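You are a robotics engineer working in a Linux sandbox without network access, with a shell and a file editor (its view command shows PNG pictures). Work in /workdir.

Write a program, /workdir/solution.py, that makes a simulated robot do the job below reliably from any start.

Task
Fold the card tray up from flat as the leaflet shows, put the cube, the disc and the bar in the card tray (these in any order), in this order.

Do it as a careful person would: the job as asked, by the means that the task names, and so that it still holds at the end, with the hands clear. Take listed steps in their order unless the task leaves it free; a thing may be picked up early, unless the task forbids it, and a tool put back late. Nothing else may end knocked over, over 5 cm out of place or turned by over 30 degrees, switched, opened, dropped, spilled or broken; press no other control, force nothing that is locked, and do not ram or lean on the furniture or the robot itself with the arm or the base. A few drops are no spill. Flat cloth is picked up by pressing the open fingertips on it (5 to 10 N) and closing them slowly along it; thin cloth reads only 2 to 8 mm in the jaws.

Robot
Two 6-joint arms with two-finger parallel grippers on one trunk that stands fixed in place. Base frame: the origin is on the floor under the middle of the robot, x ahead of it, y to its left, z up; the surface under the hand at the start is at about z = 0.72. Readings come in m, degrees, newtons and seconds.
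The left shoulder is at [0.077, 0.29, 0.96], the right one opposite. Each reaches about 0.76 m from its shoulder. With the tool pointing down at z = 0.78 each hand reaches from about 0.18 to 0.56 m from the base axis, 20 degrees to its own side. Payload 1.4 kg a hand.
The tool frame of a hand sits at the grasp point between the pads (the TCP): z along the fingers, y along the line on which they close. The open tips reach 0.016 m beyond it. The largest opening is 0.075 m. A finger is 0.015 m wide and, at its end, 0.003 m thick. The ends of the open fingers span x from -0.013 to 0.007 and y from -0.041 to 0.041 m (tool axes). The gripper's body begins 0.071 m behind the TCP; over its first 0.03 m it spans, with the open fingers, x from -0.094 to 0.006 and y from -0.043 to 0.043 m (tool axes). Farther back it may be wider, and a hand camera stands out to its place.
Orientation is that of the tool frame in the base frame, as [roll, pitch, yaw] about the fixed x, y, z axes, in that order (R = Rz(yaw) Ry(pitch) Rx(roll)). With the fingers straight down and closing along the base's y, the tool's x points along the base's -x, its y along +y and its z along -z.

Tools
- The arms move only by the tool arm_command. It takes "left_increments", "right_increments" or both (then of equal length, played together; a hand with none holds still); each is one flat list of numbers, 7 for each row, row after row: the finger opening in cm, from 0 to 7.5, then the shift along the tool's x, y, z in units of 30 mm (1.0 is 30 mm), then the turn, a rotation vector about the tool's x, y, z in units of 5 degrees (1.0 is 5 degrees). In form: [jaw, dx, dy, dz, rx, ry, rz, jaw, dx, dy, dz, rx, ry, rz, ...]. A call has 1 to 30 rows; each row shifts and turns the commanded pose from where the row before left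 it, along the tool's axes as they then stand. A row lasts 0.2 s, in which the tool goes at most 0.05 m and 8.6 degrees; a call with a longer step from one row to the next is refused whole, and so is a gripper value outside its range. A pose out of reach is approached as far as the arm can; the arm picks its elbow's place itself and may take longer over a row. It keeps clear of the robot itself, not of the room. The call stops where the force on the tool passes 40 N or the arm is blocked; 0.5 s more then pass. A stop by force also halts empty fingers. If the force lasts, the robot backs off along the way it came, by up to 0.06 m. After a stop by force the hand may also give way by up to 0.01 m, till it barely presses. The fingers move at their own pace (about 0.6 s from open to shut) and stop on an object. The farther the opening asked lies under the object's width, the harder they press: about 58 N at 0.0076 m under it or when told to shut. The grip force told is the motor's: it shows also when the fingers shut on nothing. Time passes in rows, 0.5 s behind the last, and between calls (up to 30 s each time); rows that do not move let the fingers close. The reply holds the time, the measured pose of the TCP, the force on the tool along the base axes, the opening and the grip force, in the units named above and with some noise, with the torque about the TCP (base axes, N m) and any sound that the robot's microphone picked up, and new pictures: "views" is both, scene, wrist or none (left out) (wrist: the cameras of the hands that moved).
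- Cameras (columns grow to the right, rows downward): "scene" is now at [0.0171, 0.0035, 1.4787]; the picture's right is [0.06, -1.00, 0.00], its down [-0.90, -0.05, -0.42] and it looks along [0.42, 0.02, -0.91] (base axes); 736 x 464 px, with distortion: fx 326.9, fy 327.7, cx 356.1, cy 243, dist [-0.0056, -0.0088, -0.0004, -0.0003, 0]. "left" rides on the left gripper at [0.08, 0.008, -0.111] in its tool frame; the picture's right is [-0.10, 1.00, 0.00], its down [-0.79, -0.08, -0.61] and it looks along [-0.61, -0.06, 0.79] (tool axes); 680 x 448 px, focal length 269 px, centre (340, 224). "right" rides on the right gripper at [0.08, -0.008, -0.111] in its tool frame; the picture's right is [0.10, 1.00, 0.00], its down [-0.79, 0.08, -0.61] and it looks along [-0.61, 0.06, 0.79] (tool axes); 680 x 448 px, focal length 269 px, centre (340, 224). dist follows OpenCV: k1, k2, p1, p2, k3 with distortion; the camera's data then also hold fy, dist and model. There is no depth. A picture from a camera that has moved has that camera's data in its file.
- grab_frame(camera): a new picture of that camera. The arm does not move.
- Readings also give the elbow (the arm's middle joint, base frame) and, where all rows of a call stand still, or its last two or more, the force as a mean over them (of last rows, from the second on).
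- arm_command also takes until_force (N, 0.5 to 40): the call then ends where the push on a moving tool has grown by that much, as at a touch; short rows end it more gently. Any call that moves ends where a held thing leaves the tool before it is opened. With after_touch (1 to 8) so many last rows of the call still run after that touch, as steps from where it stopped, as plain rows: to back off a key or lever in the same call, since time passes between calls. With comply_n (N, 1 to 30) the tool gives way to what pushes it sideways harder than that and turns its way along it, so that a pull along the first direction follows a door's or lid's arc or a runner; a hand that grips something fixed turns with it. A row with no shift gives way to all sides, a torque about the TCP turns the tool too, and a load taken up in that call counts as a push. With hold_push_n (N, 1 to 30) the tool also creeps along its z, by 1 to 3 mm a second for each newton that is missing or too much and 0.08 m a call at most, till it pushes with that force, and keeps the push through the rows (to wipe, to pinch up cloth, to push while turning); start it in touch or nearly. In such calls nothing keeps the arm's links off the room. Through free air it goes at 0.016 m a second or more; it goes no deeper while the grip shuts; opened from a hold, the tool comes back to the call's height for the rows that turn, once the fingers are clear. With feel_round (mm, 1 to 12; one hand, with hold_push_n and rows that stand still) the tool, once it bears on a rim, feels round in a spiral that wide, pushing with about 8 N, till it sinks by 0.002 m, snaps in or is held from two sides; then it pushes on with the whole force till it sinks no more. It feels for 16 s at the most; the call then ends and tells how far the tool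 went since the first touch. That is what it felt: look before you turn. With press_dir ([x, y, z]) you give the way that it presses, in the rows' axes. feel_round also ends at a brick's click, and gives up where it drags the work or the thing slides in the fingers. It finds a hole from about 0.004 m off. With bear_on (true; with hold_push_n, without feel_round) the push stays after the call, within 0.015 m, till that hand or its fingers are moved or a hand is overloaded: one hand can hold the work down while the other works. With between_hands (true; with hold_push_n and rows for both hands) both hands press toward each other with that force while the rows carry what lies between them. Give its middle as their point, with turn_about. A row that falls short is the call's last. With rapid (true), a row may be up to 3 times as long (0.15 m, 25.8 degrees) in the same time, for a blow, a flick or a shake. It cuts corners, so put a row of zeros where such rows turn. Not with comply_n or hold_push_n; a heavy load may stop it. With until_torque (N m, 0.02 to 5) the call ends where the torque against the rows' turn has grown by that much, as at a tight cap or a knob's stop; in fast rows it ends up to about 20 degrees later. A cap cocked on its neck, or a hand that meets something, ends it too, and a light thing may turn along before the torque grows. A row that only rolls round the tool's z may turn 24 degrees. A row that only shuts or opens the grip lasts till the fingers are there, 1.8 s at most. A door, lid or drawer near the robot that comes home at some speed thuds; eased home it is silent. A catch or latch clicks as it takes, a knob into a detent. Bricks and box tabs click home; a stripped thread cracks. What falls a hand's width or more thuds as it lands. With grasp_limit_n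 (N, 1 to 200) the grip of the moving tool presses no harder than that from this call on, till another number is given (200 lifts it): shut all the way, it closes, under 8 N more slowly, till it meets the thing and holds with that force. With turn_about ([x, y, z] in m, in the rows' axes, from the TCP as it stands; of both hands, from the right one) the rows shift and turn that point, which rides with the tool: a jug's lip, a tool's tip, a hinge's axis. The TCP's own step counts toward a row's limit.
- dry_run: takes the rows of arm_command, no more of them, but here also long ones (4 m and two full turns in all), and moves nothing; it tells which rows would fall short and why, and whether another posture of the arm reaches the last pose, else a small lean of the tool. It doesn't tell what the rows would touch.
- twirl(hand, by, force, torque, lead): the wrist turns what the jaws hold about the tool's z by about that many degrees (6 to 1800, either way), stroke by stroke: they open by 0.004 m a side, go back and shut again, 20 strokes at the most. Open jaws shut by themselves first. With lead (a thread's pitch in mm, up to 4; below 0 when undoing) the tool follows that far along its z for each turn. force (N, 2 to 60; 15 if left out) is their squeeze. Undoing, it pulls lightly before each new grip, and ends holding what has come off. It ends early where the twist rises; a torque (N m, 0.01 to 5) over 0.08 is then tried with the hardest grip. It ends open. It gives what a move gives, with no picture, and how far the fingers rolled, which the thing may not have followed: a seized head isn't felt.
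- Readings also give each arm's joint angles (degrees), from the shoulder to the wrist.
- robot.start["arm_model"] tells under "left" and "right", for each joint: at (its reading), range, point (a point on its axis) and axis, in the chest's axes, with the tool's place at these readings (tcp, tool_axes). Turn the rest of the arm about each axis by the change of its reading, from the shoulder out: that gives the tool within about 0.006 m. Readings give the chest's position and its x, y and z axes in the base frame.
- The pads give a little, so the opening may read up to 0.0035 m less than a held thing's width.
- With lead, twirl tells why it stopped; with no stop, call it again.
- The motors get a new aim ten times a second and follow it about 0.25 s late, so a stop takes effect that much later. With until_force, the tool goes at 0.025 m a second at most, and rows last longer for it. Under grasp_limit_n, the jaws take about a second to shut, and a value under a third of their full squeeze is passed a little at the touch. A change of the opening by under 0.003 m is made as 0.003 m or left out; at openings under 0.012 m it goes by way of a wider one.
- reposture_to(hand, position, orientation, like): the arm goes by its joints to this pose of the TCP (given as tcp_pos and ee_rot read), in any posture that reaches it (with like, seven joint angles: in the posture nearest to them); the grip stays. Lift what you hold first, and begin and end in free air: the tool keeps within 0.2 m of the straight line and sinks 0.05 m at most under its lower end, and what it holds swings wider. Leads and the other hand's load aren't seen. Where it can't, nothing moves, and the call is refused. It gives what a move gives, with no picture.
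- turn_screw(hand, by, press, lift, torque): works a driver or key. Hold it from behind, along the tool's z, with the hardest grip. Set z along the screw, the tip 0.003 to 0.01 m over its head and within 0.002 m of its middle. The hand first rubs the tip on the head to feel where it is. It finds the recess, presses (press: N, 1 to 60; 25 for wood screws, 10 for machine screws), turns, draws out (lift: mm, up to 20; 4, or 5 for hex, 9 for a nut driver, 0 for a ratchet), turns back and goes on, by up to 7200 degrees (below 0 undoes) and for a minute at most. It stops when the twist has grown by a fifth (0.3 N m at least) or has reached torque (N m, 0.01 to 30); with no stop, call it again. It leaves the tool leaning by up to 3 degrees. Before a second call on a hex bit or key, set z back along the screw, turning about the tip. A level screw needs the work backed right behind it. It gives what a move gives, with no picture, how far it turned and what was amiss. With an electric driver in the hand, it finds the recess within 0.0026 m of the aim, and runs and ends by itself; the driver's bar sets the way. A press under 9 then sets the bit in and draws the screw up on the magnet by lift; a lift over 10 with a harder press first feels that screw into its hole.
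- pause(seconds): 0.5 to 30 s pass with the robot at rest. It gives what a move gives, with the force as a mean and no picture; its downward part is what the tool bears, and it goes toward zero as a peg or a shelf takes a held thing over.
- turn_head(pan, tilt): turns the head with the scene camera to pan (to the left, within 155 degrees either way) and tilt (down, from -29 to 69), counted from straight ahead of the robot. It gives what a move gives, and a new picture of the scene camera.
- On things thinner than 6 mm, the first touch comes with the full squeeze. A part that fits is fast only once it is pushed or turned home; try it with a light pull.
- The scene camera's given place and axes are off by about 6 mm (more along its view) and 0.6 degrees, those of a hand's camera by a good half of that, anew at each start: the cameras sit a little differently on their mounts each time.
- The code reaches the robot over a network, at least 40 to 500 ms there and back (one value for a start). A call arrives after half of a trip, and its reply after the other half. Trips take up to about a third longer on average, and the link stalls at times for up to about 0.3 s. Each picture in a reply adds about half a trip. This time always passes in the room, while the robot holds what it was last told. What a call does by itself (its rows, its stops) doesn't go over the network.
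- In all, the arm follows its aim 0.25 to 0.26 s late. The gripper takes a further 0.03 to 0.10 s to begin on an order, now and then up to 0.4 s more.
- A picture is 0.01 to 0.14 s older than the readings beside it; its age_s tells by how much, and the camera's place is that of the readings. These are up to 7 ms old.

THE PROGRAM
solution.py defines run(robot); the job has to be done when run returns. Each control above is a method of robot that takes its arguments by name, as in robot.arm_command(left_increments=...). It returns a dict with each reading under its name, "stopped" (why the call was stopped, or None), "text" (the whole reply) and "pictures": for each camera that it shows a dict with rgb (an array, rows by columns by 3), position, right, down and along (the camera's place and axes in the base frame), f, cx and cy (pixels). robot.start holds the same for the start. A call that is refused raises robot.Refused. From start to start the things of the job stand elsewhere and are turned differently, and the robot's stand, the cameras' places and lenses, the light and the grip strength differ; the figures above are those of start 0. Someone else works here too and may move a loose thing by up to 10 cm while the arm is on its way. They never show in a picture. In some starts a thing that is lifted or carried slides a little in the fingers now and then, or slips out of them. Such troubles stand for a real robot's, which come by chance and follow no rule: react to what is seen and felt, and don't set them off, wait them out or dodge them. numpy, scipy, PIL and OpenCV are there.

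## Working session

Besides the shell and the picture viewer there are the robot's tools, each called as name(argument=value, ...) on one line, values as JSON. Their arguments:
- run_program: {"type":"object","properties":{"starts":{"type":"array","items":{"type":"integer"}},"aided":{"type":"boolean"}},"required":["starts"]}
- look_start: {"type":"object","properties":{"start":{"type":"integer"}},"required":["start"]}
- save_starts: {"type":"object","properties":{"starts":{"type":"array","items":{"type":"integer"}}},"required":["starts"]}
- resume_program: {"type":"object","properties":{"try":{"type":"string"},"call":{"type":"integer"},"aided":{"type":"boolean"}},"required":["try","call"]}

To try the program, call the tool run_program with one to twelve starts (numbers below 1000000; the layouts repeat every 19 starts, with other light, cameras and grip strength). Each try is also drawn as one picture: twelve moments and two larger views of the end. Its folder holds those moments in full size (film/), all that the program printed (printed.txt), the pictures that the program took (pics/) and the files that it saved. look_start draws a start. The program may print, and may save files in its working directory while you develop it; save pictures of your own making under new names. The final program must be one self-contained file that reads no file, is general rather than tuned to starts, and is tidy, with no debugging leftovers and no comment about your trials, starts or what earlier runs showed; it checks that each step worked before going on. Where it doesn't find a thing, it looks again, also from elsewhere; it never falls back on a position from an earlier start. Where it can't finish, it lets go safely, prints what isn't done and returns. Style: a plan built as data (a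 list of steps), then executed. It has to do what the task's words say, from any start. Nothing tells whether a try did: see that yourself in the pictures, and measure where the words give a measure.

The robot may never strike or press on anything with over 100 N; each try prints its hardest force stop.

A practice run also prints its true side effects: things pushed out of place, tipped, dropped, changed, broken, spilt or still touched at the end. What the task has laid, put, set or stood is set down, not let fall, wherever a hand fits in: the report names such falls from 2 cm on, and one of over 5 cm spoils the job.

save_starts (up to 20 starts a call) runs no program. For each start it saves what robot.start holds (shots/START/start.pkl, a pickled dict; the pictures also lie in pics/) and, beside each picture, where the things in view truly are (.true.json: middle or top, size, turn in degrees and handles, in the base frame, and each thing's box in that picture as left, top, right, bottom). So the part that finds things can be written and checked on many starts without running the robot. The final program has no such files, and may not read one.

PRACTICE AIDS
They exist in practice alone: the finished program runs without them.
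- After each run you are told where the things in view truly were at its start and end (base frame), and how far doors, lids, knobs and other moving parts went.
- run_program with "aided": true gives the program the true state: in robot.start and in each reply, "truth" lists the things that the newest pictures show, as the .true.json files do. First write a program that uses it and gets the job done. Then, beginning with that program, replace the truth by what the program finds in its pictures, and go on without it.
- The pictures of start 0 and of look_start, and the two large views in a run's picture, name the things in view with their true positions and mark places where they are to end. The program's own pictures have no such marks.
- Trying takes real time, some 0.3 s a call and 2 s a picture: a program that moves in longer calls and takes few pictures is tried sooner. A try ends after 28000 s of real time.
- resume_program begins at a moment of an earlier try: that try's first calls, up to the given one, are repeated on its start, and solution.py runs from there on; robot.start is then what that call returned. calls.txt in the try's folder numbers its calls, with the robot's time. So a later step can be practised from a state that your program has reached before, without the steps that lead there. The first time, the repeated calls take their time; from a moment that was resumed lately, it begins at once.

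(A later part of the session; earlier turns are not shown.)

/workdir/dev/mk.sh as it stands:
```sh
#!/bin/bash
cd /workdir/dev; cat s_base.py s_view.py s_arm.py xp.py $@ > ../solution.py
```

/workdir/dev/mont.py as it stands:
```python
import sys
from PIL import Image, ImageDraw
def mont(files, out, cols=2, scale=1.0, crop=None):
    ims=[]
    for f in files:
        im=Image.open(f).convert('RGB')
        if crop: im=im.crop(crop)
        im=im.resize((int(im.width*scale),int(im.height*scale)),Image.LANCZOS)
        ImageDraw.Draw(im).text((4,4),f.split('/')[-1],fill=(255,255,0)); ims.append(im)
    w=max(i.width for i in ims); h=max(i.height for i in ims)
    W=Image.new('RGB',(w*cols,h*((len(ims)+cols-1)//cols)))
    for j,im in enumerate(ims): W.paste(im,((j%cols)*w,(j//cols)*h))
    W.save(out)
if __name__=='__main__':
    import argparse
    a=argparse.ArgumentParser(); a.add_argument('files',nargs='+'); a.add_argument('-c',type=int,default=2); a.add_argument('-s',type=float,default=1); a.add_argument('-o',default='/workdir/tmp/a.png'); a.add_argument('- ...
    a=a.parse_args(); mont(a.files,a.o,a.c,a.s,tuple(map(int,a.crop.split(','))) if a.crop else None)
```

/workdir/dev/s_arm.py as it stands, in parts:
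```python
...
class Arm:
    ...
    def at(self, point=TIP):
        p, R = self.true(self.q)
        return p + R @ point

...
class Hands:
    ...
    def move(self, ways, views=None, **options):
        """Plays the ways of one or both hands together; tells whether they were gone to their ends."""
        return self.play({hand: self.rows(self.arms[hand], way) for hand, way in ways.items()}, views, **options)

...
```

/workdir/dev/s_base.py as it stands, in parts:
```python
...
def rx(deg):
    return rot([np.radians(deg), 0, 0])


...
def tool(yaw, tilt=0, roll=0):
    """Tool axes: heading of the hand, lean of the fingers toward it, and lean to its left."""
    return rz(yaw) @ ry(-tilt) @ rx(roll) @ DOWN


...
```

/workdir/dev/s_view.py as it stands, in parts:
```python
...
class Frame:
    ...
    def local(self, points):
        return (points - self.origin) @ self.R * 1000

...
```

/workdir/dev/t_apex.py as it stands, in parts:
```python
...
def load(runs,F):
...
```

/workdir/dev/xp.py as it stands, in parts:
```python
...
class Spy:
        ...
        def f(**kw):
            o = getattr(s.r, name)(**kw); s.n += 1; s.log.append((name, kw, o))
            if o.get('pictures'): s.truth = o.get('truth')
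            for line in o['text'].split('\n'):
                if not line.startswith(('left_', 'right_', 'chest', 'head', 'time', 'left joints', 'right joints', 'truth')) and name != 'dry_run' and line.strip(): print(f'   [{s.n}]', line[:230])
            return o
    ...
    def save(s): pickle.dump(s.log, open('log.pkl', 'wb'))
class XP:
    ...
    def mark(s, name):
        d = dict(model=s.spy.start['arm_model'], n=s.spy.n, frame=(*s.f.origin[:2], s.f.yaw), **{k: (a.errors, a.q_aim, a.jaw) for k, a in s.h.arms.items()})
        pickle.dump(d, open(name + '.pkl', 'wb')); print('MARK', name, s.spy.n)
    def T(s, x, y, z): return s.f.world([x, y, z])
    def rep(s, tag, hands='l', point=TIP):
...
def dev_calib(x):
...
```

View /workdir/tmp/a.png

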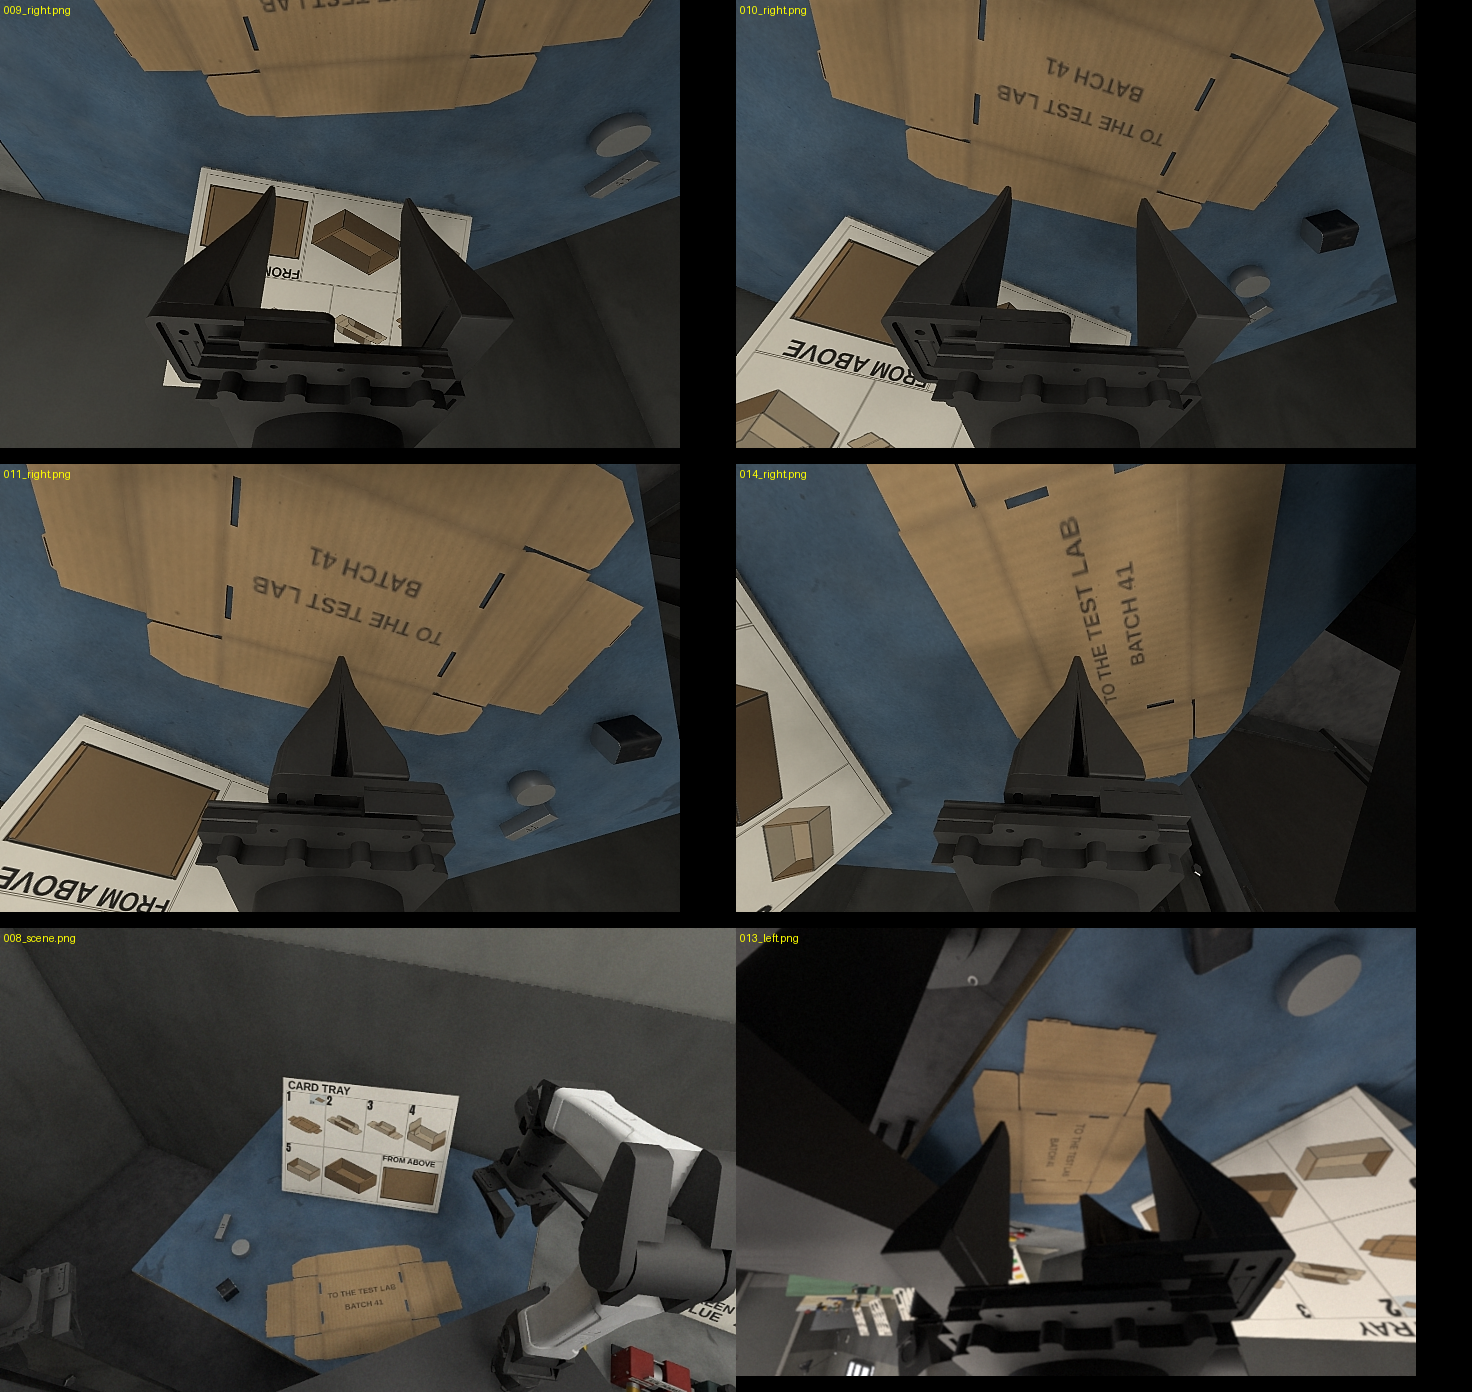

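```bash
cd /workdir; python dev/mont.py runs/002_start7/pics/008_scene.png --crop 275,140,470,295 -s 6 -c 1; cat runs/002_start7/pics/008_scene.json
```

```text
{"position": [0.0299, -0.0275, 1.4975], "right": [-0.3408, -0.9401, 0.0], "down": [-0.7208, 0.2613, -0.642], "along": [0.6036, -0.2188, -0.7667], "f": 357.0, "cx": 356.1, "cy": 243.0, "fy": 357.8, "dist": [-0.0056, -0.0088, -0.0004, -0.0003, 0], "model": "radial", "age_s": 0.031}
```

View /workdir/tmp/a.png

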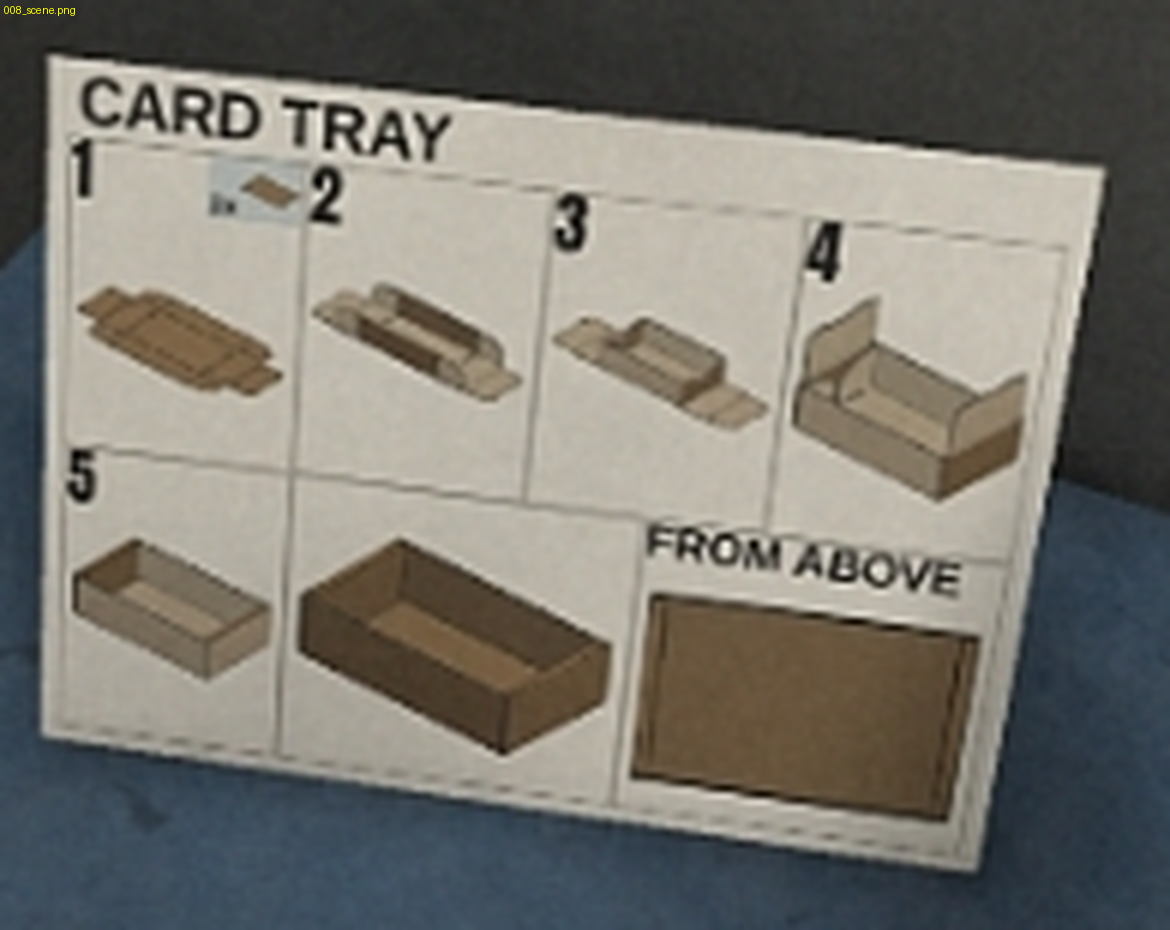

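```bash
cd /workdir/dev; cat > e9.py <<'E'
def finger(side, jaw):
    return np.array([0.005, side * (jaw / 2 + 0.001), 0.016])
def scoop(x, hand, e, d, R, side, jaw, push=12, hover=0.5, rises=(5, 10, 18), gap=3):
    h = x.h; a = h.arms[hand]; e = np.array(e, float); d = np.array(d, float); k = hand[0]; pt = finger(side, jaw)
    P = lambda t, z: x.T(*(e + t * d), z)
    h.move({hand: [dict(p=P(-gap, 30), R=R, jaw=jaw, point=pt), dict(p=P(-gap, 8), step=.01, rest=2), dict(p=P(-gap, -3), step=.003, rest=2)]})
    z0 = x.f.local(a.at(pt))[2]; x.rep('touch', k, pt)
    for t in (8, 16, push):
        h.move({hand: [dict(p=P(t, z0 + hover), point=pt, step=.003, rest=1)]}); x.rep('push', k + 'r', pt)
    for r in rises:
        h.move({hand: [dict(p=P(push, z0 + r), point=pt, step=.002, rest=1)]}, views='wrist'); x.rep('rise', k, pt)
def run(robot):
    x = XP(robot, '/workdir/runs/011_start4/hold.pkl'); h = x.h; T = x.T
    try:
        h.move({'left': [dict(p=T(-230, 30, 50)), dict(p=T(-100, -100, 70), R=tool(-100, 20, 0))]})
        for roll in (10,):
            R = x.f.R @ rx(roll) @ tool(0, 20)
            scoop(x, 'left', (-60, -115), (0, 1), R, -1, 0.05, push=26, rises=(3, 6, 10, 15))
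            h.move({'left': [dict(p=T(-60, -130, 15), point=finger(-1, .04), step=.01), dict(p=T(-60, -130, 30))]}, views='scene'); x.rep('off')
    finally:
        x.spy.save()
E
./mk.sh e9.py
```

```text
(no output)
```

resume_program(try="011_start4", call=29, aided=true)

```text
start 4: the program ran to its end; ended at 95 s after 10 calls; force stops 0; side effects: lab tray is still touched; picture: runs/012_start4/film.png
truly, at the start (base frame, m): card tray middle [0.345, -0.142, 0.721], turned -100.0 degrees; cube middle [0.575, 0.168, 0.736], turned -15.0 degrees; card tray inside top [0.349, -0.143, 0.723], turned -100.0 degrees; disc middle [0.558, 0.042, 0.73], turned 167.0 degrees; bar middle [0.501, 0.132, 0.729], turned 168.0 degrees; card tray left inner wall middle [0.377, 0.039, 0.721], turned to 0.0 degrees (shut 90.0, open 0.0); card tray front wall middle [0.258, -0.126, 0.721], turned to 0.0 degrees (shut 90.0, open 0.0); card tray left front ear middle [0.281, -0.006, 0.721], turned to 0.0 degrees (shut 90.0, open 0.0); card tray left wall top middle [0.372, 0.011, 0.721], turned to 0.0 degrees (shut 90.0, open 0.0); card tray right front ear middle [0.238, -0.247, 0.721], turned to 0.0 degrees (shut 90.0, open 0.0); card tray right outer wall middle [0.323, -0.265, 0.721], turned to 0.0 degrees (shut 90.0, open 0.0); card tray left outer wall middle [0.367, -0.019, 0.721], turned to 0.0 degrees (shut 90.0, open 0.0); card tray back wall middle [0.432, -0.157, 0.721], turned to 0.0 degrees (shut 90.0, open 0.0); card tray right wall top middle [0.318, -0.294, 0.721], turned to 0.0 degrees (shut 90.0, open 0.0); card tray right back ear middle [0.409, -0.277, 0.721], turned to 0.0 degrees (shut 90.0, open 0.0); card tray right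 inner wall middle [0.313, -0.323, 0.721], turned to 0.0 degrees (shut 90.0, open 0.0)
truly, at the end (base frame, m): card tray middle [0.348, -0.142, 0.721], turned -101.0 degrees; cube middle [0.575, 0.168, 0.736], turned -15.0 degrees; card tray inside top [0.352, -0.142, 0.723], turned -101.0 degrees; disc middle [0.558, 0.042, 0.73], turned 167.0 degrees; bar middle [0.501, 0.132, 0.729], turned 168.0 degrees; card tray right outer wall middle [0.324, -0.264, 0.721], turned to 0.0 degrees (shut 90.0, open 0.0); card tray front wall middle [0.262, -0.124, 0.722], turned to 1.1 degrees (shut 90.0, open 0.0); card tray left front ear middle [0.288, -0.005, 0.722], turned to 0.0 degrees (shut 90.0, open 0.0); card tray right wall top middle [0.318, -0.293, 0.722], turned to -0.0 degrees (shut 90.0, open 0.0); card tray right back ear middle [0.409, -0.278, 0.722], turned to 0.0 degrees (shut 90.0, open 0.0); card tray back wall middle [0.435, -0.159, 0.721], turned to 0.0 degrees (shut 90.0, open 0.0); card tray right front ear middle [0.239, -0.244, 0.722], turned to 0.0 degrees (shut 90.0, open 0.0); card tray right inner wall middle [0.312, -0.322, 0.722], turned to -0.0 degrees (shut 90.0, open 0.0); card tray left outer wall middle [0.373, -0.019, 0.722], turned to 0.0 degrees (shut 90.0, open 0.0); card tray left wall top middle [0.379, 0.01, 0.722], turned to -0.0 degrees (shut 90.0, open 0.0); card tray left inner wall middle [0.385, 0.039, 0.722], turned to -0.0 degrees (shut 90.0, open 0.0)
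truly, parts that move: card tray left inner wall turns from 90 (shut) to 0 (open) degrees: 0 at the start, 0 to 0 on the way, -0 at the end; card tray front wall turns from 90 (shut) to 0 (open) degrees: 0 at the start, 0 to 2.7 on the way, 1.1 at the end; card tray left front ear turns from 90 (shut) to 0 (open) degrees: 0 at the start, 0 to 0 on the way, 0 at the end; card tray left wall top turns from 90 (shut) to 0 (open) degrees: 0 at the start, 0 to 0 on the way, -0 at the end; card tray right front ear turns from 90 (shut) to 0 (open) degrees: 0 at the start, 0 to 0 on the way, 0 at the end; card tray right outer wall turns from 90 (shut) to 0 (open) degrees: 0 at the start, 0 to 0 on the way, 0 at the end; card tray left outer wall turns from 90 (shut) to 0 (open) degrees: 0 at the start, 0 to 0 on the way, 0 at the end; card tray back wall turns from 90 (shut) to 0 (open) degrees: 0 at the start, 0 to 0 on the way, 0 at the end
 31 touch: l aim [ -60. -118.   -3.] at [ -60.6 -120.    -1.1] F [-0.6 -0.2  2.4]
 32 push: l aim [ -60.  -107.    -0.6] at [ -60.6 -111.8    0.2] F [-3.8 -5.7  2. ] r aim [81.1 25.3 -1.7] at [83.7 22.6  1.4] F [ 2.6 -5.  24.8]
 33 push: l aim [-60.  -99.   -0.6] at [ -60.9 -110.7   -0.2] F [-3.9 -7.1  3.8] r aim [81.1 25.3 -1.7] at [83.7 22.6  1.4] F [ 1.8 -4.4 25. ]
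 34 push: l aim [-60.  -89.   -0.6] at [ -62.2 -107.7   -0.3] F [-4.2 -8.9  3.6] r aim [81.1 25.3 -1.7] at [83.3 23.7  1.2] F [ 2.  -4.  23.8]
 35 rise: l aim [-60.  -89.    1.9] at [ -62.8 -106.4    0.2] F [-3.6 -7.2 -0.1] |  tray [-6.9 -2.8  1. ] -101 0
 36 rise: l aim [-60.  -89.    4.9] at [ -62.9 -106.     1. ] F [ 0.8 -4.  -3. ] |  tray [-6.9 -2.8  1. ] -101 0
 37 rise: l aim [-60.  -89.    8.9] at [ -63.  -105.6    3.7] F [-0.4 -3.5 -5.2] | fw=3 tray [-6.9 -2.8  1. ] -101 0
 38 rise: l aim [-60.  -89.   13.9] at [-61.4 -93.5  11.1] F [ 0.4 -0.7 -3.4] | fw=1 tray [-6.9 -2.8  1. ] -101 0
 39 off: l aim [ -58.1 -109.4   34.3] at [ -55.8 -110.5   33.8] F [ 3.   3.6 -2. ] | fw=1 tray [-6.9 -2.8  1. ] -101 0
```

```bash
cd /workdir/dev; cat > e9.py <<'E'
def finger(side, jaw):
    return np.array([0.005, side * (jaw / 2 + 0.001), 0.016])
def scoop(x, hand, e, d, R, side, jaw, push=12, hover=0.5, rises=(5, 10, 18), gap=3):
    h = x.h; a = h.arms[hand]; e = np.array(e, float); d = np.array(d, float); k = hand[0]; pt = finger(side, jaw)
    P = lambda t, z: x.T(*(e + t * d), z)
    h.move({hand: [dict(p=P(-gap, 30), R=R, jaw=jaw, point=pt), dict(p=P(-gap, 8), step=.01, rest=2), dict(p=P(-gap, -3), step=.003, rest=2)]})
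    z0 = x.f.local(a.at(pt))[2]; x.rep('touch', k, pt)
    for t in (8, 25, push):
        h.move({hand: [dict(p=P(t, z0 + hover), point=pt, step=.003, rest=1)]}); x.rep('push', k, pt)
    for r in rises:
        h.move({hand: [dict(p=P(push, z0 + r), point=pt, step=.002, rest=1)]}, views='wrist'); x.rep('rise', k, pt)
def run(robot):
    x = XP(robot, '/workdir/runs/011_start4/hold.pkl'); h = x.h; T = x.T
    try:
        h.move({'left': [dict(p=T(-230, 30, 50)), dict(p=T(-130, -100, 70), R=tool(-100, 20, 0))],
                'right': [dict(p=T(60, 10, 20)), dict(p=T(15, 40, 15), R=x.f.R @ tool(160, 20)), dict(p=T(15, 40, -4), step=.004, rest=2)]}); x.rep('hold', 'r')
        for roll in (15,):
            R = x.f.R @ rx(roll) @ tool(0, 20)
            scoop(x, 'left', (-10, -115), (0, 1), R, -1, 0.05, push=45, rises=(3, 6, 9, 12, 15, 20, 25))
            h.move({'left': [dict(p=T(-60, -130, 15), point=finger(-1, .04), step=.01), dict(p=T(-60, -130, 30))]}, views='scene'); x.rep('off')
    finally:
        x.spy.save()
E
./mk.sh e9.py
```

```text
(no output)
```

resume_program(try="011_start4", call=29, aided=true)

```text
start 4: the program ran to its end; ended at 102 s after 13 calls; force stops 0; side effects: lab tray is still touched; picture: runs/013_start4/film.png
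truly, at the start (base frame, m): card tray middle [0.345, -0.142, 0.721], turned -100.0 degrees; cube middle [0.575, 0.168, 0.736], turned -15.0 degrees; card tray inside top [0.349, -0.143, 0.723], turned -100.0 degrees; disc middle [0.558, 0.042, 0.73], turned 167.0 degrees; bar middle [0.501, 0.132, 0.729], turned 168.0 degrees; card tray left inner wall middle [0.377, 0.039, 0.721], turned to 0.0 degrees (shut 90.0, open 0.0); card tray front wall middle [0.258, -0.126, 0.721], turned to 0.0 degrees (shut 90.0, open 0.0); card tray left front ear middle [0.281, -0.006, 0.721], turned to 0.0 degrees (shut 90.0, open 0.0); card tray left wall top middle [0.372, 0.011, 0.721], turned to 0.0 degrees (shut 90.0, open 0.0); card tray right front ear middle [0.238, -0.247, 0.721], turned to 0.0 degrees (shut 90.0, open 0.0); card tray right outer wall middle [0.323, -0.265, 0.721], turned to 0.0 degrees (shut 90.0, open 0.0); card tray left outer wall middle [0.367, -0.019, 0.721], turned to 0.0 degrees (shut 90.0, open 0.0); card tray back wall middle [0.432, -0.157, 0.721], turned to 0.0 degrees (shut 90.0, open 0.0); card tray right wall top middle [0.318, -0.294, 0.721], turned to 0.0 degrees (shut 90.0, open 0.0); card tray right back ear middle [0.409, -0.277, 0.721], turned to 0.0 degrees (shut 90.0, open 0.0); card tray right inner wall middle [0.313, -0.323, 0.721], turned to 0.0 degrees (shut 90.0, open 0.0)
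truly, at the end (base frame, m): card tray middle [0.346, -0.142, 0.721], turned -100.0 degrees; cube middle [0.575, 0.168, 0.736], turned -15.0 degrees; card tray inside top [0.35, -0.142, 0.723], turned -100.0 degrees; disc middle [0.558, 0.042, 0.73], turned 167.0 degrees; bar middle [0.501, 0.132, 0.729], turned 168.0 degrees; card tray back wall middle [0.433, -0.157, 0.721], turned to 0.0 degrees (shut 90.0, open 0.0); card tray front wall middle [0.259, -0.126, 0.722], turned to 0.3 degrees (shut 90.0, open 0.0); card tray left front ear middle [0.282, -0.006, 0.722], turned to 0.1 degrees (shut 90.0, open 0.0); card tray right outer wall middle [0.324, -0.265, 0.721], turned to 0.0 degrees (shut 90.0, open 0.0); card tray right back ear middle [0.41, -0.277, 0.722], turned to 0.0 degrees (shut 90.0, open 0.0); card tray left outer wall middle [0.368, -0.019, 0.722], turned to 0.0 degrees (shut 90.0, open 0.0); card tray right wall top middle [0.319, -0.294, 0.722], turned to -0.0 degrees (shut 90.0, open 0.0); card tray left back ear middle [0.453, -0.037, 0.722], turned to 0.0 degrees (shut 90.0, open 0.0); card tray left wall top middle [0.374, 0.011, 0.722], turned to -0.0 degrees (shut 90.0, open 0.0); card tray right front ear middle [0.239, -0.246, 0.722], turned to 0.1 degrees (shut 90.0, open 0.0); card tray right inner wall middle [0.314, -0.323, 0.722], turned to -0.0 degrees (shut 90.0, open 0.0)
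truly, parts that move: card tray left inner wall turns from 90 (shut) to 0 (open) degrees: 0 at the start, 0 to 0 on the way, -0 at the end; card tray front wall turns from 90 (shut) to 0 (open) degrees: 0 at the start, -0.1 to 0.3 on the way, 0.3 at the end; card tray left front ear turns from 90 (shut) to 0 (open) degrees: 0 at the start, 0 to 0.1 on the way, 0.1 at the end; card tray left wall top turns from 90 (shut) to 0 (open) degrees: 0 at the start, 0 to 0 on the way, -0 at the end; card tray right front ear turns from 90 (shut) to 0 (open) degrees: 0 at the start, 0 to 0.1 on the way, 0.1 at the end; card tray right outer wall turns from 90 (shut) to 0 (open) degrees: 0 at the start, 0 to 0 on the way, 0 at the end; card tray left outer wall turns from 90 (shut) to 0 (open) degrees: 0 at the start, 0 to 0 on the way, 0 at the end; card tray back wall turns from 90 (shut) to 0 (open) degrees: 0 at the start, 0 to 0 on the way, 0 at the end
 30 hold: r aim [15. 40. -4.] at [18.7 37.5  1.8] F [ 4.4 -4.8 27. ]
 31 touch: l aim [ -10. -118.   -3.] at [ -11.  -120.7   -0.6] F [-2.1 -1.9  2.5]
 32 push: l aim [ -10.  -107.    -0.1] at [ -10.9 -113.2    0.4] F [-5.6 -6.4  1.3]
 33 push: l aim [-10.  -90.   -0.1] at [ -11.5 -111.3   -0.6] F [ -5.2 -10.4   6.1]
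 34 push: l aim [-10.  -70.   -0.1] at [ -11.6 -109.1   -1.5] F [ -5.1 -14.4   9.4]
 35 rise: l aim [-10.  -70.    2.4] at [ -11.6 -109.    -1.3] F [ -4.8 -14.4   8.3] |  tray [-6.3 -5.7  1. ] -100 0
 36 rise: l aim [-10.  -70.    5.4] at [ -11.6 -108.9   -1.3] F [ -4.2 -14.8   8.7] |  tray [-6.3 -5.7  1. ] -100 0
 37 rise: l aim [-10.  -70.    8.4] at [ -11.6 -108.9   -1.3] F [ -3.7 -13.7   8.6] |  tray [-6.5 -4.7  1. ] -100 0
 38 rise: l aim [-10.  -70.   11.4] at [ -11.6 -108.8   -1.3] F [ -3.7 -13.    9. ] |  tray [-6.5 -4.7  1. ] -100 0
 39 rise: l aim [-10.  -70.   14.4] at [ -11.6 -108.8   -1.3] F [ -2.9 -13.5   7.8] |  tray [-6.5 -4.7  1. ] -100 0
 40 rise: l aim [-10.  -70.   19.4] at [ -11.6 -108.7   -1.3] F [ -3.6 -13.2   8.9] |  tray [-6.5 -4.7  1. ] -100 0
 41 rise: l aim [-10.  -70.   24.4] at [ -11.6 -108.7   -1.3] F [ -1.8 -12.7   8.7] |  tray [-6.5 -4.7  1. ] -100 0
 42 off: l aim [ -58.1 -109.9   36.1] at [ -53.9 -107.4   11.4] F [ 4.   2.4 -3. ] |  tray [-6.5 -4.7  1. ] -100 0
```

```bash
cd /workdir; python - <<'E'
import pickle, numpy as np
L=pickle.load(open('runs/013_start4/log.pkl','rb'))
for i,(n,kw,o) in enumerate(L):
    if i in (5,6,9,12):
        print(i,n,{k:(np.round(np.reshape(v,(-1,7)),2).tolist() if 'incr' in k else v) for k,v in kw.items()}); print('\n'.join(l[:200] for l in o['text'].split('\n') if not l.startswith(('right','chest','head'))))
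for i,(n,kw,o) in enumerate(L): print(i,o['time_s'],o['left_tcp_pos'],o['left_ee_rot'],o['left_ft_force'],o['left_wrist_torque'],o['left_joint angles'],o.get('stopped'))
E
```

```text
5 arm_command {'left_increments': [[5.0, 0.0, 0.09, 0.02, 0.0, -0.0, -0.0], [5.0, 0.0, 0.09, 0.02, 0.0, -0.0, -0.0], [5.0, 0.0, 0.09, 0.02, 0.0, -0.0, -0.0], [5.0, 0.0, 0.09, 0.02, 0.0, -0.0, -0.0], [5.0, 0.0, 0.09, 0.02, 0.0, -0.0, -0.0], [5.0, 0.0, 0.09, 0.02, 0.0, -0.0, -0.0], [5.0, 0.0, 0.09, 0.02, 0.0, -0.0, -0.0], [5.0, 0.0, 0.0, 0.0, 0.0, 0.0, 0.0]]}
time_s: 90.3
left_tcp_pos: [0.2666, -0.1069, 0.7417]
left_ee_rot: [176.2, 18.9, 81.9]
left_ft_force: [-13.3, 7.6, 9.4]
left_wrist_torque: [-0.1, 0.2, 0.12]
left_gripper_width: 0.0514
left_grip_force: 5.2
left_joint angles: [63.3, 48.2, 0.0, 92.8, 21.2, 82.5, -33.0]
left_elbow: [0.1571, 0.106, 1.136]
left joints allow a turn about the tool's z of: [80.0, 0.0]
6 arm_command {'views': 'wrist', 'left_increments': [[5.0, -0.01, 0.01, -0.04, -0.0, -0.0, -0.0], [5.0, -0.01, 0.01, -0.04, -0.0, -0.0, -0.0], [5.0, 0.0, 0.0, 0.0, 0.0, 0.0, 0.0]]}
time_s: 91.5
left_tcp_pos: [0.2667, -0.107, 0.7419]
left_ee_rot: [176.3, 18.8, 81.9]
left_ft_force: [-13.3, 7.3, 8.3]
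left_wrist_torque: [-0.05, 0.23, 0.08]
left_gripper_width: 0.0514
left_grip_force: 4.4
left_joint angles: [63.3, 48.3, 0.0, 92.5, 21.6, 82.5, -33.0]
left_elbow: [0.1571, 0.106, 1.136]
left joints allow a turn about the tool's z of: [80.0, 0.0]
9 arm_command {'views': 'wrist', 'left_increments': [[5.0, -0.01, 0.01, -0.05, -0.0, -0.0, -0.0], [5.0, -0.01, 0.01, -0.05, -0.0, -0.0, -0.0], [5.0, 0.0, 0.0, 0.0, 0.0, 0.0, 0.0]]}
time_s: 95.2
left_tcp_pos: [0.2669, -0.107, 0.7419]
left_ee_rot: [176.3, 18.8, 81.9]
left_ft_force: [-12.2, 5.9, 9.0]
left_wrist_torque: [-0.05, 0.23, 0.1]
left_gripper_width: 0.0514
left_grip_force: 4.9
left_joint angles: [63.3, 48.3, 0.0, 92.4, 21.6, 82.5, -33.0]
left_elbow: [0.1571, 0.106, 1.136]
left joints allow a turn about the tool's z of: [80.0, 0.0]
12 arm_command {'views': 'wrist', 'left_increments': [[5.0, -0.02, 0.01, -0.05, -0.0, -0.0, -0.0], [5.0, -0.02, 0.01, -0.05, -0.0, -0.0, -0.0], [5.0, -0.02, 0.01, -0.05, -0.0, -0.0, -0.0], [5.0, 0.0, 0.0, 0.0, 0.0, 0.0, 0.0]]}
time_s: 99.4
left_tcp_pos: [0.267, -0.107, 0.7419]
left_ee_rot: [176.3, 18.8, 81.9]
left_ft_force: [-12.2, 4.0, 8.7]
left_wrist_torque: [-0.03, 0.25, 0.1]
left_gripper_width: 0.0512
left_grip_force: 4.7
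left_joint angles: [63.3, 48.3, 0.0, 92.4, 21.7, 82.5, -33.0]
left_elbow: [0.1581, 0.1059, 1.1359]
left joints allow a turn about the tool's z of: [80.0, 0.0]
0 77.2 [0.4019, 0.0904, 0.7324] [-175.3, 27.4, 115.8] [-2.7, 3.7, 13.7] [0.07, 0.01, 0.04] [26.7, 40.2, 0.0, 113.2, 7.1, 69.8, -35.2] None
1 80.5 [0.2654, 0.0154, 0.8067] [-175.9, 19.0, 84.7] [-0.3, 0.0, -2.6] [-0.07, 0.06, 0.03] [51.4, 25.1, 0.0, 114.7, 29.1, 74.0, -43.0] None
2 84.5 [0.2535, -0.1058, 0.7456] [167.0, 18.1, 77.7] [-1.5, 2.4, 2.5] [0.05, 0.08, -0.04] [67.8, 44.2, 0.0, 101.2, 12.5, 90.8, -32.5] None
3 86.1 [0.2609, -0.1068, 0.7462] [167.8, 18.4, 78.7] [-5.3, 6.6, 1.3] [-0.02, -0.04, 0.02] [66.7, 44.8, 0.0, 99.6, 13.6, 90.0, -32.6] None
4 88.1 [0.2636, -0.1066, 0.7441] [171.5, 18.5, 80.2] [-9.3, 6.9, 6.1] [-0.03, 0.08, 0.08] [65.2, 46.3, 0.0, 96.5, 17.2, 86.7, -32.7] None
5 90.3 [0.2666, -0.1069, 0.7417] [176.2, 18.9, 81.9] [-13.3, 7.6, 9.4] [-0.1, 0.2, 0.12] [63.3, 48.2, 0.0, 92.8, 21.2, 82.5, -33.0] None
6 91.5 [0.2667, -0.107, 0.7419] [176.3, 18.8, 81.9] [-13.3, 7.3, 8.3] [-0.05, 0.23, 0.08] [63.3, 48.3, 0.0, 92.5, 21.6, 82.5, -33.0] None
7 92.7 [0.2668, -0.107, 0.7419] [176.3, 18.8, 81.9] [-13.8, 6.7, 8.7] [-0.08, 0.18, 0.09] [63.3, 48.3, 0.0, 92.5, 21.6, 82.5, -33.0] None
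8 94.0 [0.2668, -0.107, 0.7419] [176.3, 18.8, 81.9] [-12.8, 6.1, 8.6] [-0.03, 0.2, 0.06] [63.3, 48.3, 0.0, 92.5, 21.6, 82.5, -33.0] None
9 95.2 [0.2669, -0.107, 0.7419] [176.3, 18.8, 81.9] [-12.2, 5.9, 9.0] [-0.05, 0.23, 0.1] [63.3, 48.3, 0.0, 92.4, 21.6, 82.5, -33.0] None
10 96.5 [0.2669, -0.107, 0.7419] [176.3, 18.8, 81.9] [-12.8, 5.2, 7.8] [-0.07, 0.23, 0.1] [63.3, 48.3, 0.0, 92.4, 21.6, 82.5, -33.0] None
11 97.9 [0.267, -0.107, 0.7419] [176.3, 18.8, 81.9] [-12.4, 5.9, 8.9] [-0.03, 0.25, 0.09] [63.3, 48.3, 0.0, 92.4, 21.6, 82.5, -33.0] None
12 99.4 [0.267, -0.107, 0.7419] [176.3, 18.8, 81.9] [-12.2, 4.0, 8.7] [-0.03, 0.25, 0.1] [63.3, 48.3, 0.0, 92.4, 21.7, 82.5, -33.0] None
13 102.0 [0.2482, -0.0589, 0.7491] [166.1, 19.5, 77.9] [1.7, -4.4, -3.0] [-0.07, 0.08, 0.05] [65.8, 36.0, 0.0, 116.7, 3.6, 90.1, -33.9] None
```

```bash
cd /workdir; ls runs/013_start4/pics runs/013_start4/film; python dev/mont.py $(ls runs/013_start4/film/* | tail -2) $(ls runs/013_start4/pics/*left.png | tail -1) $(ls runs/013_start4/pics/*scene.png | tail -1)
```

```text
runs/013_start4/film:
00_76s.png
01_76s.png
02_84s.png
03_84s.png
04_90s.png
05_90s.png
06_96s.png
07_96s.png
08_102s.png
09_102s.png
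10_102s.png
11_102s.png

runs/013_start4/pics:
051_left.json
051_left.png
052_left.json
052_left.png
053_left.json
053_left.png
054_left.json
054_left.png
055_left.json
055_left.png
057_left.json
057_left.png
058_left.json
058_left.png
059_scene.json
059_scene.png
```

View /workdir/tmp/a.png

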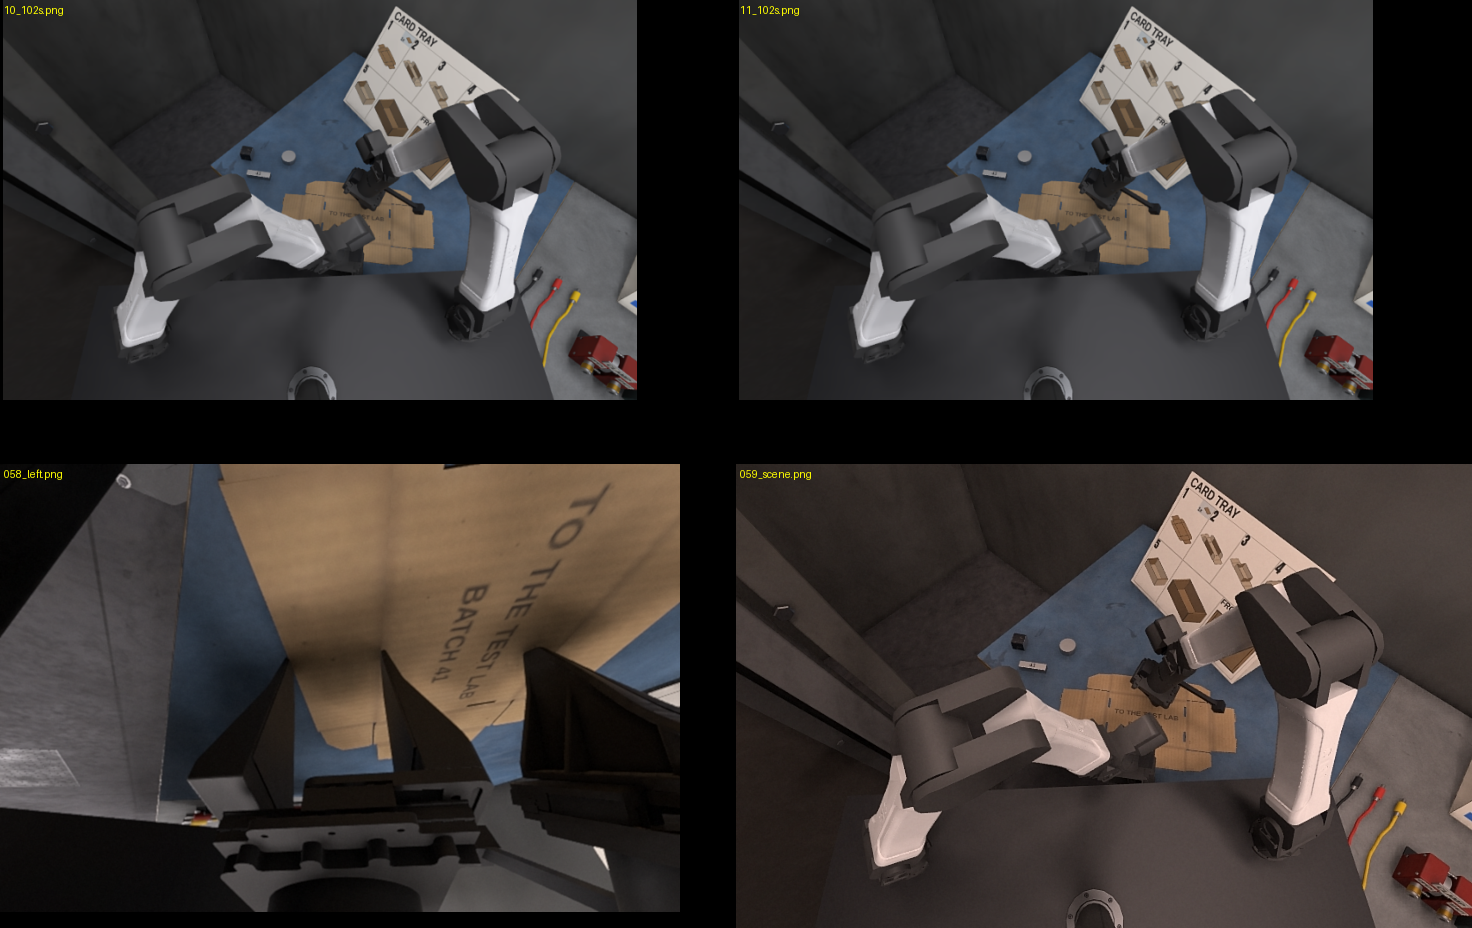

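```bash
cd /workdir; cat dev/map1.py; python -c "
from PIL import Image
for i in range(3): print(Image.open(f'tmp/m{i}.png').size)"; python - <<'E'
import pickle, numpy as np
s=pickle.load(open('/workdir/shots/4/start.pkl','rb'))
m=s['arm_model']['left']
for k,v in m.items(): print(k,v)
E
```

```text
exec(open('s_base.py').read()+open('s_view.py').read())
import json
cell=0.003; xs=np.arange(1.0,0.05,-cell); ys=np.arange(0.42,-0.6,-cell)
X,Y=np.meshgrid(xs,ys,indexing='ij'); P=np.stack([X,Y,X*0+TABLE],-1)
def px(p): return (int((0.42-p[1])/cell),int((1.0-p[0])/cell))
tiles=[]
for st in range(19):
    o=pickle.load(open(f'../shots/{st}/start.pkl','rb')); im=np.zeros(X.shape+(3,),np.uint8)
    for c in ('left','right','scene'):
        v=View(o['pictures'][c]); uv=v.project(P).astype(np.float32); w=cv2.remap(v.rgb,uv[...,0],uv[...,1],cv2.INTER_LINEAR)
        hue=np.nan_to_num(v.at(v.hue,uv)); m=(np.abs(hue)>0.17)|(c=='scene')&(im.sum(2)==0)
        im[m]=w[m]
    im=(255*(im/255)**0.7).astype(np.uint8)
    T={}
    for c in ['scene','left','right']:
        for t in json.load(open(f'../shots/{st}/pics/000_{c}.true.json'))['things']: T[t['name']]=t
    for n in('cube','disc','bar'): cv2.circle(im,px(T[n]['centre']),8,(255,0,0),1)
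    for s in(1,-1):
        cv2.circle(im,px((.06,.3*s)),int(.48/cell),(0,255,0),1)
    cv2.line(im,px((.1,0)),px((1,0)),(255,255,0),1)
    for x in (.2,.3,.4,.5,.6,.7): cv2.line(im,px((x,.01)),px((x,-.01)),(255,255,0),1)
    cv2.putText(im,str(st),(5,20),0,.7,(255,255,0),2); tiles.append(im)
tiles.append(tiles[0]*0)
cv2.imwrite('../tmp/a.png',np.vstack([np.hstack(tiles[i:i+5]) for i in range(0,20,5)])[...,::-1])
(1472, 1392)
(1472, 1392)
(1472, 1856)
at [28.14, 10.66, 0.0, 94.1, 74.89, 90.53, 27.57]
range [[-148.0, 173.0], [-88.0, 118.0], [0.0, 0.0], [2.0, 175.0], [-88.0, 88.0], [2.0, 178.0], [-118.0, 118.0]]
point [[0.06, 0.3, -0.0409], [0.0776, 0.2905, 0.0], [0.0776, 0.2905, 0.0], [0.1207, 0.2675, 0.2594], [0.3431, 0.1485, 0.255], [0.3783, 0.1297, 0.1813], [0.3438, 0.1485, 0.1457]]
axis [[0.0, 0.0, -1.0], [0.4717, 0.8818, 0.0], [0.0, 0.0, 0.0], [0.4717, 0.8818, 0.0], [0.4717, 0.8818, 0.0], [0.8818, -0.4717, 0.0061], [-0.0097, -0.0053, 0.9999]]
slides [False, False, False, False, False, False, False]
tcp [0.3011, 0.1497, 0.0143]
tool_axes [[-0.9999, 0.0099, -0.0097], [0.0099, 0.9999, 0.0054], [0.0097, 0.0053, -0.9999]]
```

```bash
cd /workdir/dev; python map1.py
```

```text
(no output)
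```

View /workdir/tmp/a.png

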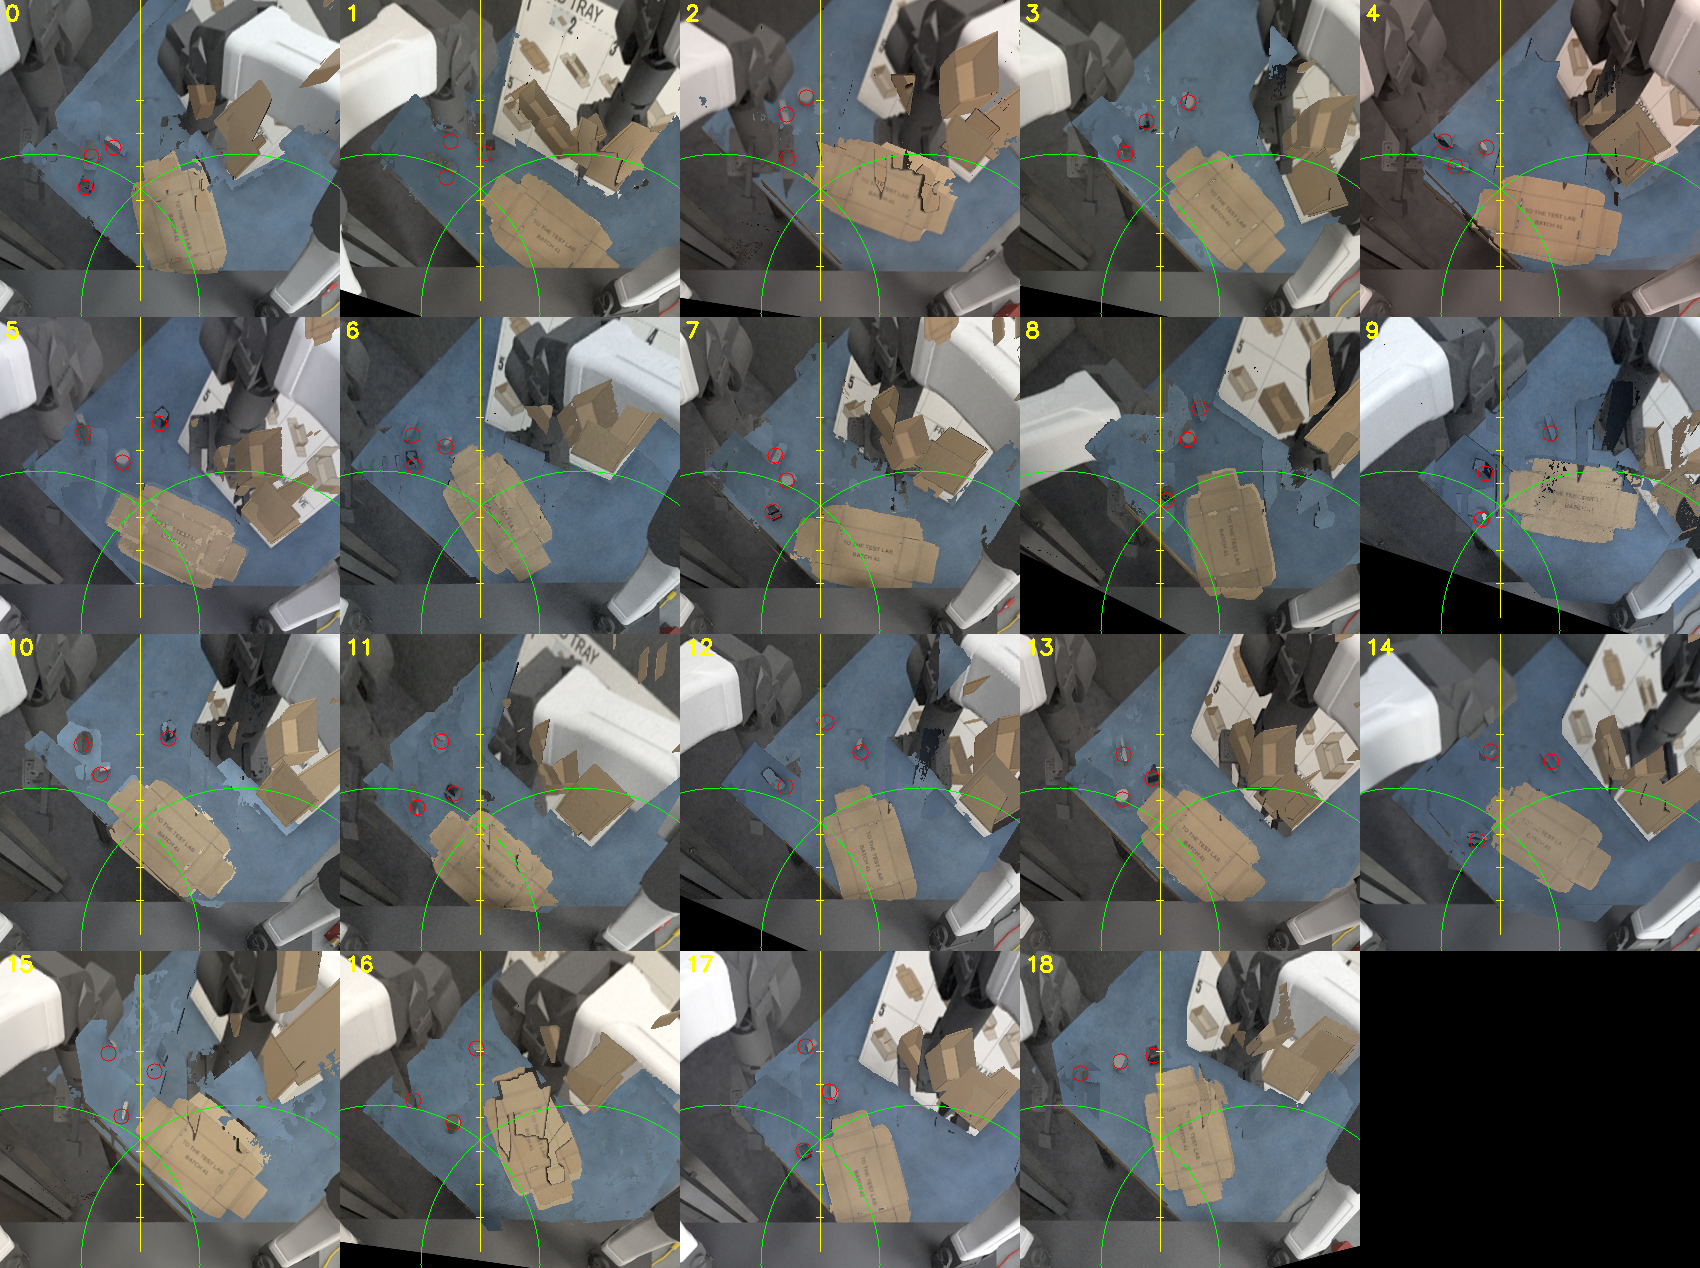

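```bash
cd /workdir/dev; cat > e10.py <<'E'
def run(robot):
    x = XP(robot); h = x.h; T = x.T
    try:
        dev_calib(x); x.mark('cal')
        h.move({'right': [dict(p=T(10, 20, 40), R=x.f.R @ tool(180, 5), jaw=0.06), dict(p=T(10, 20, 8), step=.01, rest=2), dict(p=T(10, 20, -4), step=.003, rest=2)]}, views='scene'); x.rep('hold', 'r')
        h.move({'right': [dict(p=T(10, -15, -4), step=.005, rest=2)]}, views='scene'); x.rep('drag', 'r')
        h.move({'left': [dict(p=T(0, -150, 60), R=x.f.R @ rx(30) @ tool(0, 0), jaw=0.075)]}, views='both'); x.rep('look', 'l')
        x.mark('hold')
    finally:
        x.spy.save()
E
./mk.sh e10.py
```

```text
(no output)
```

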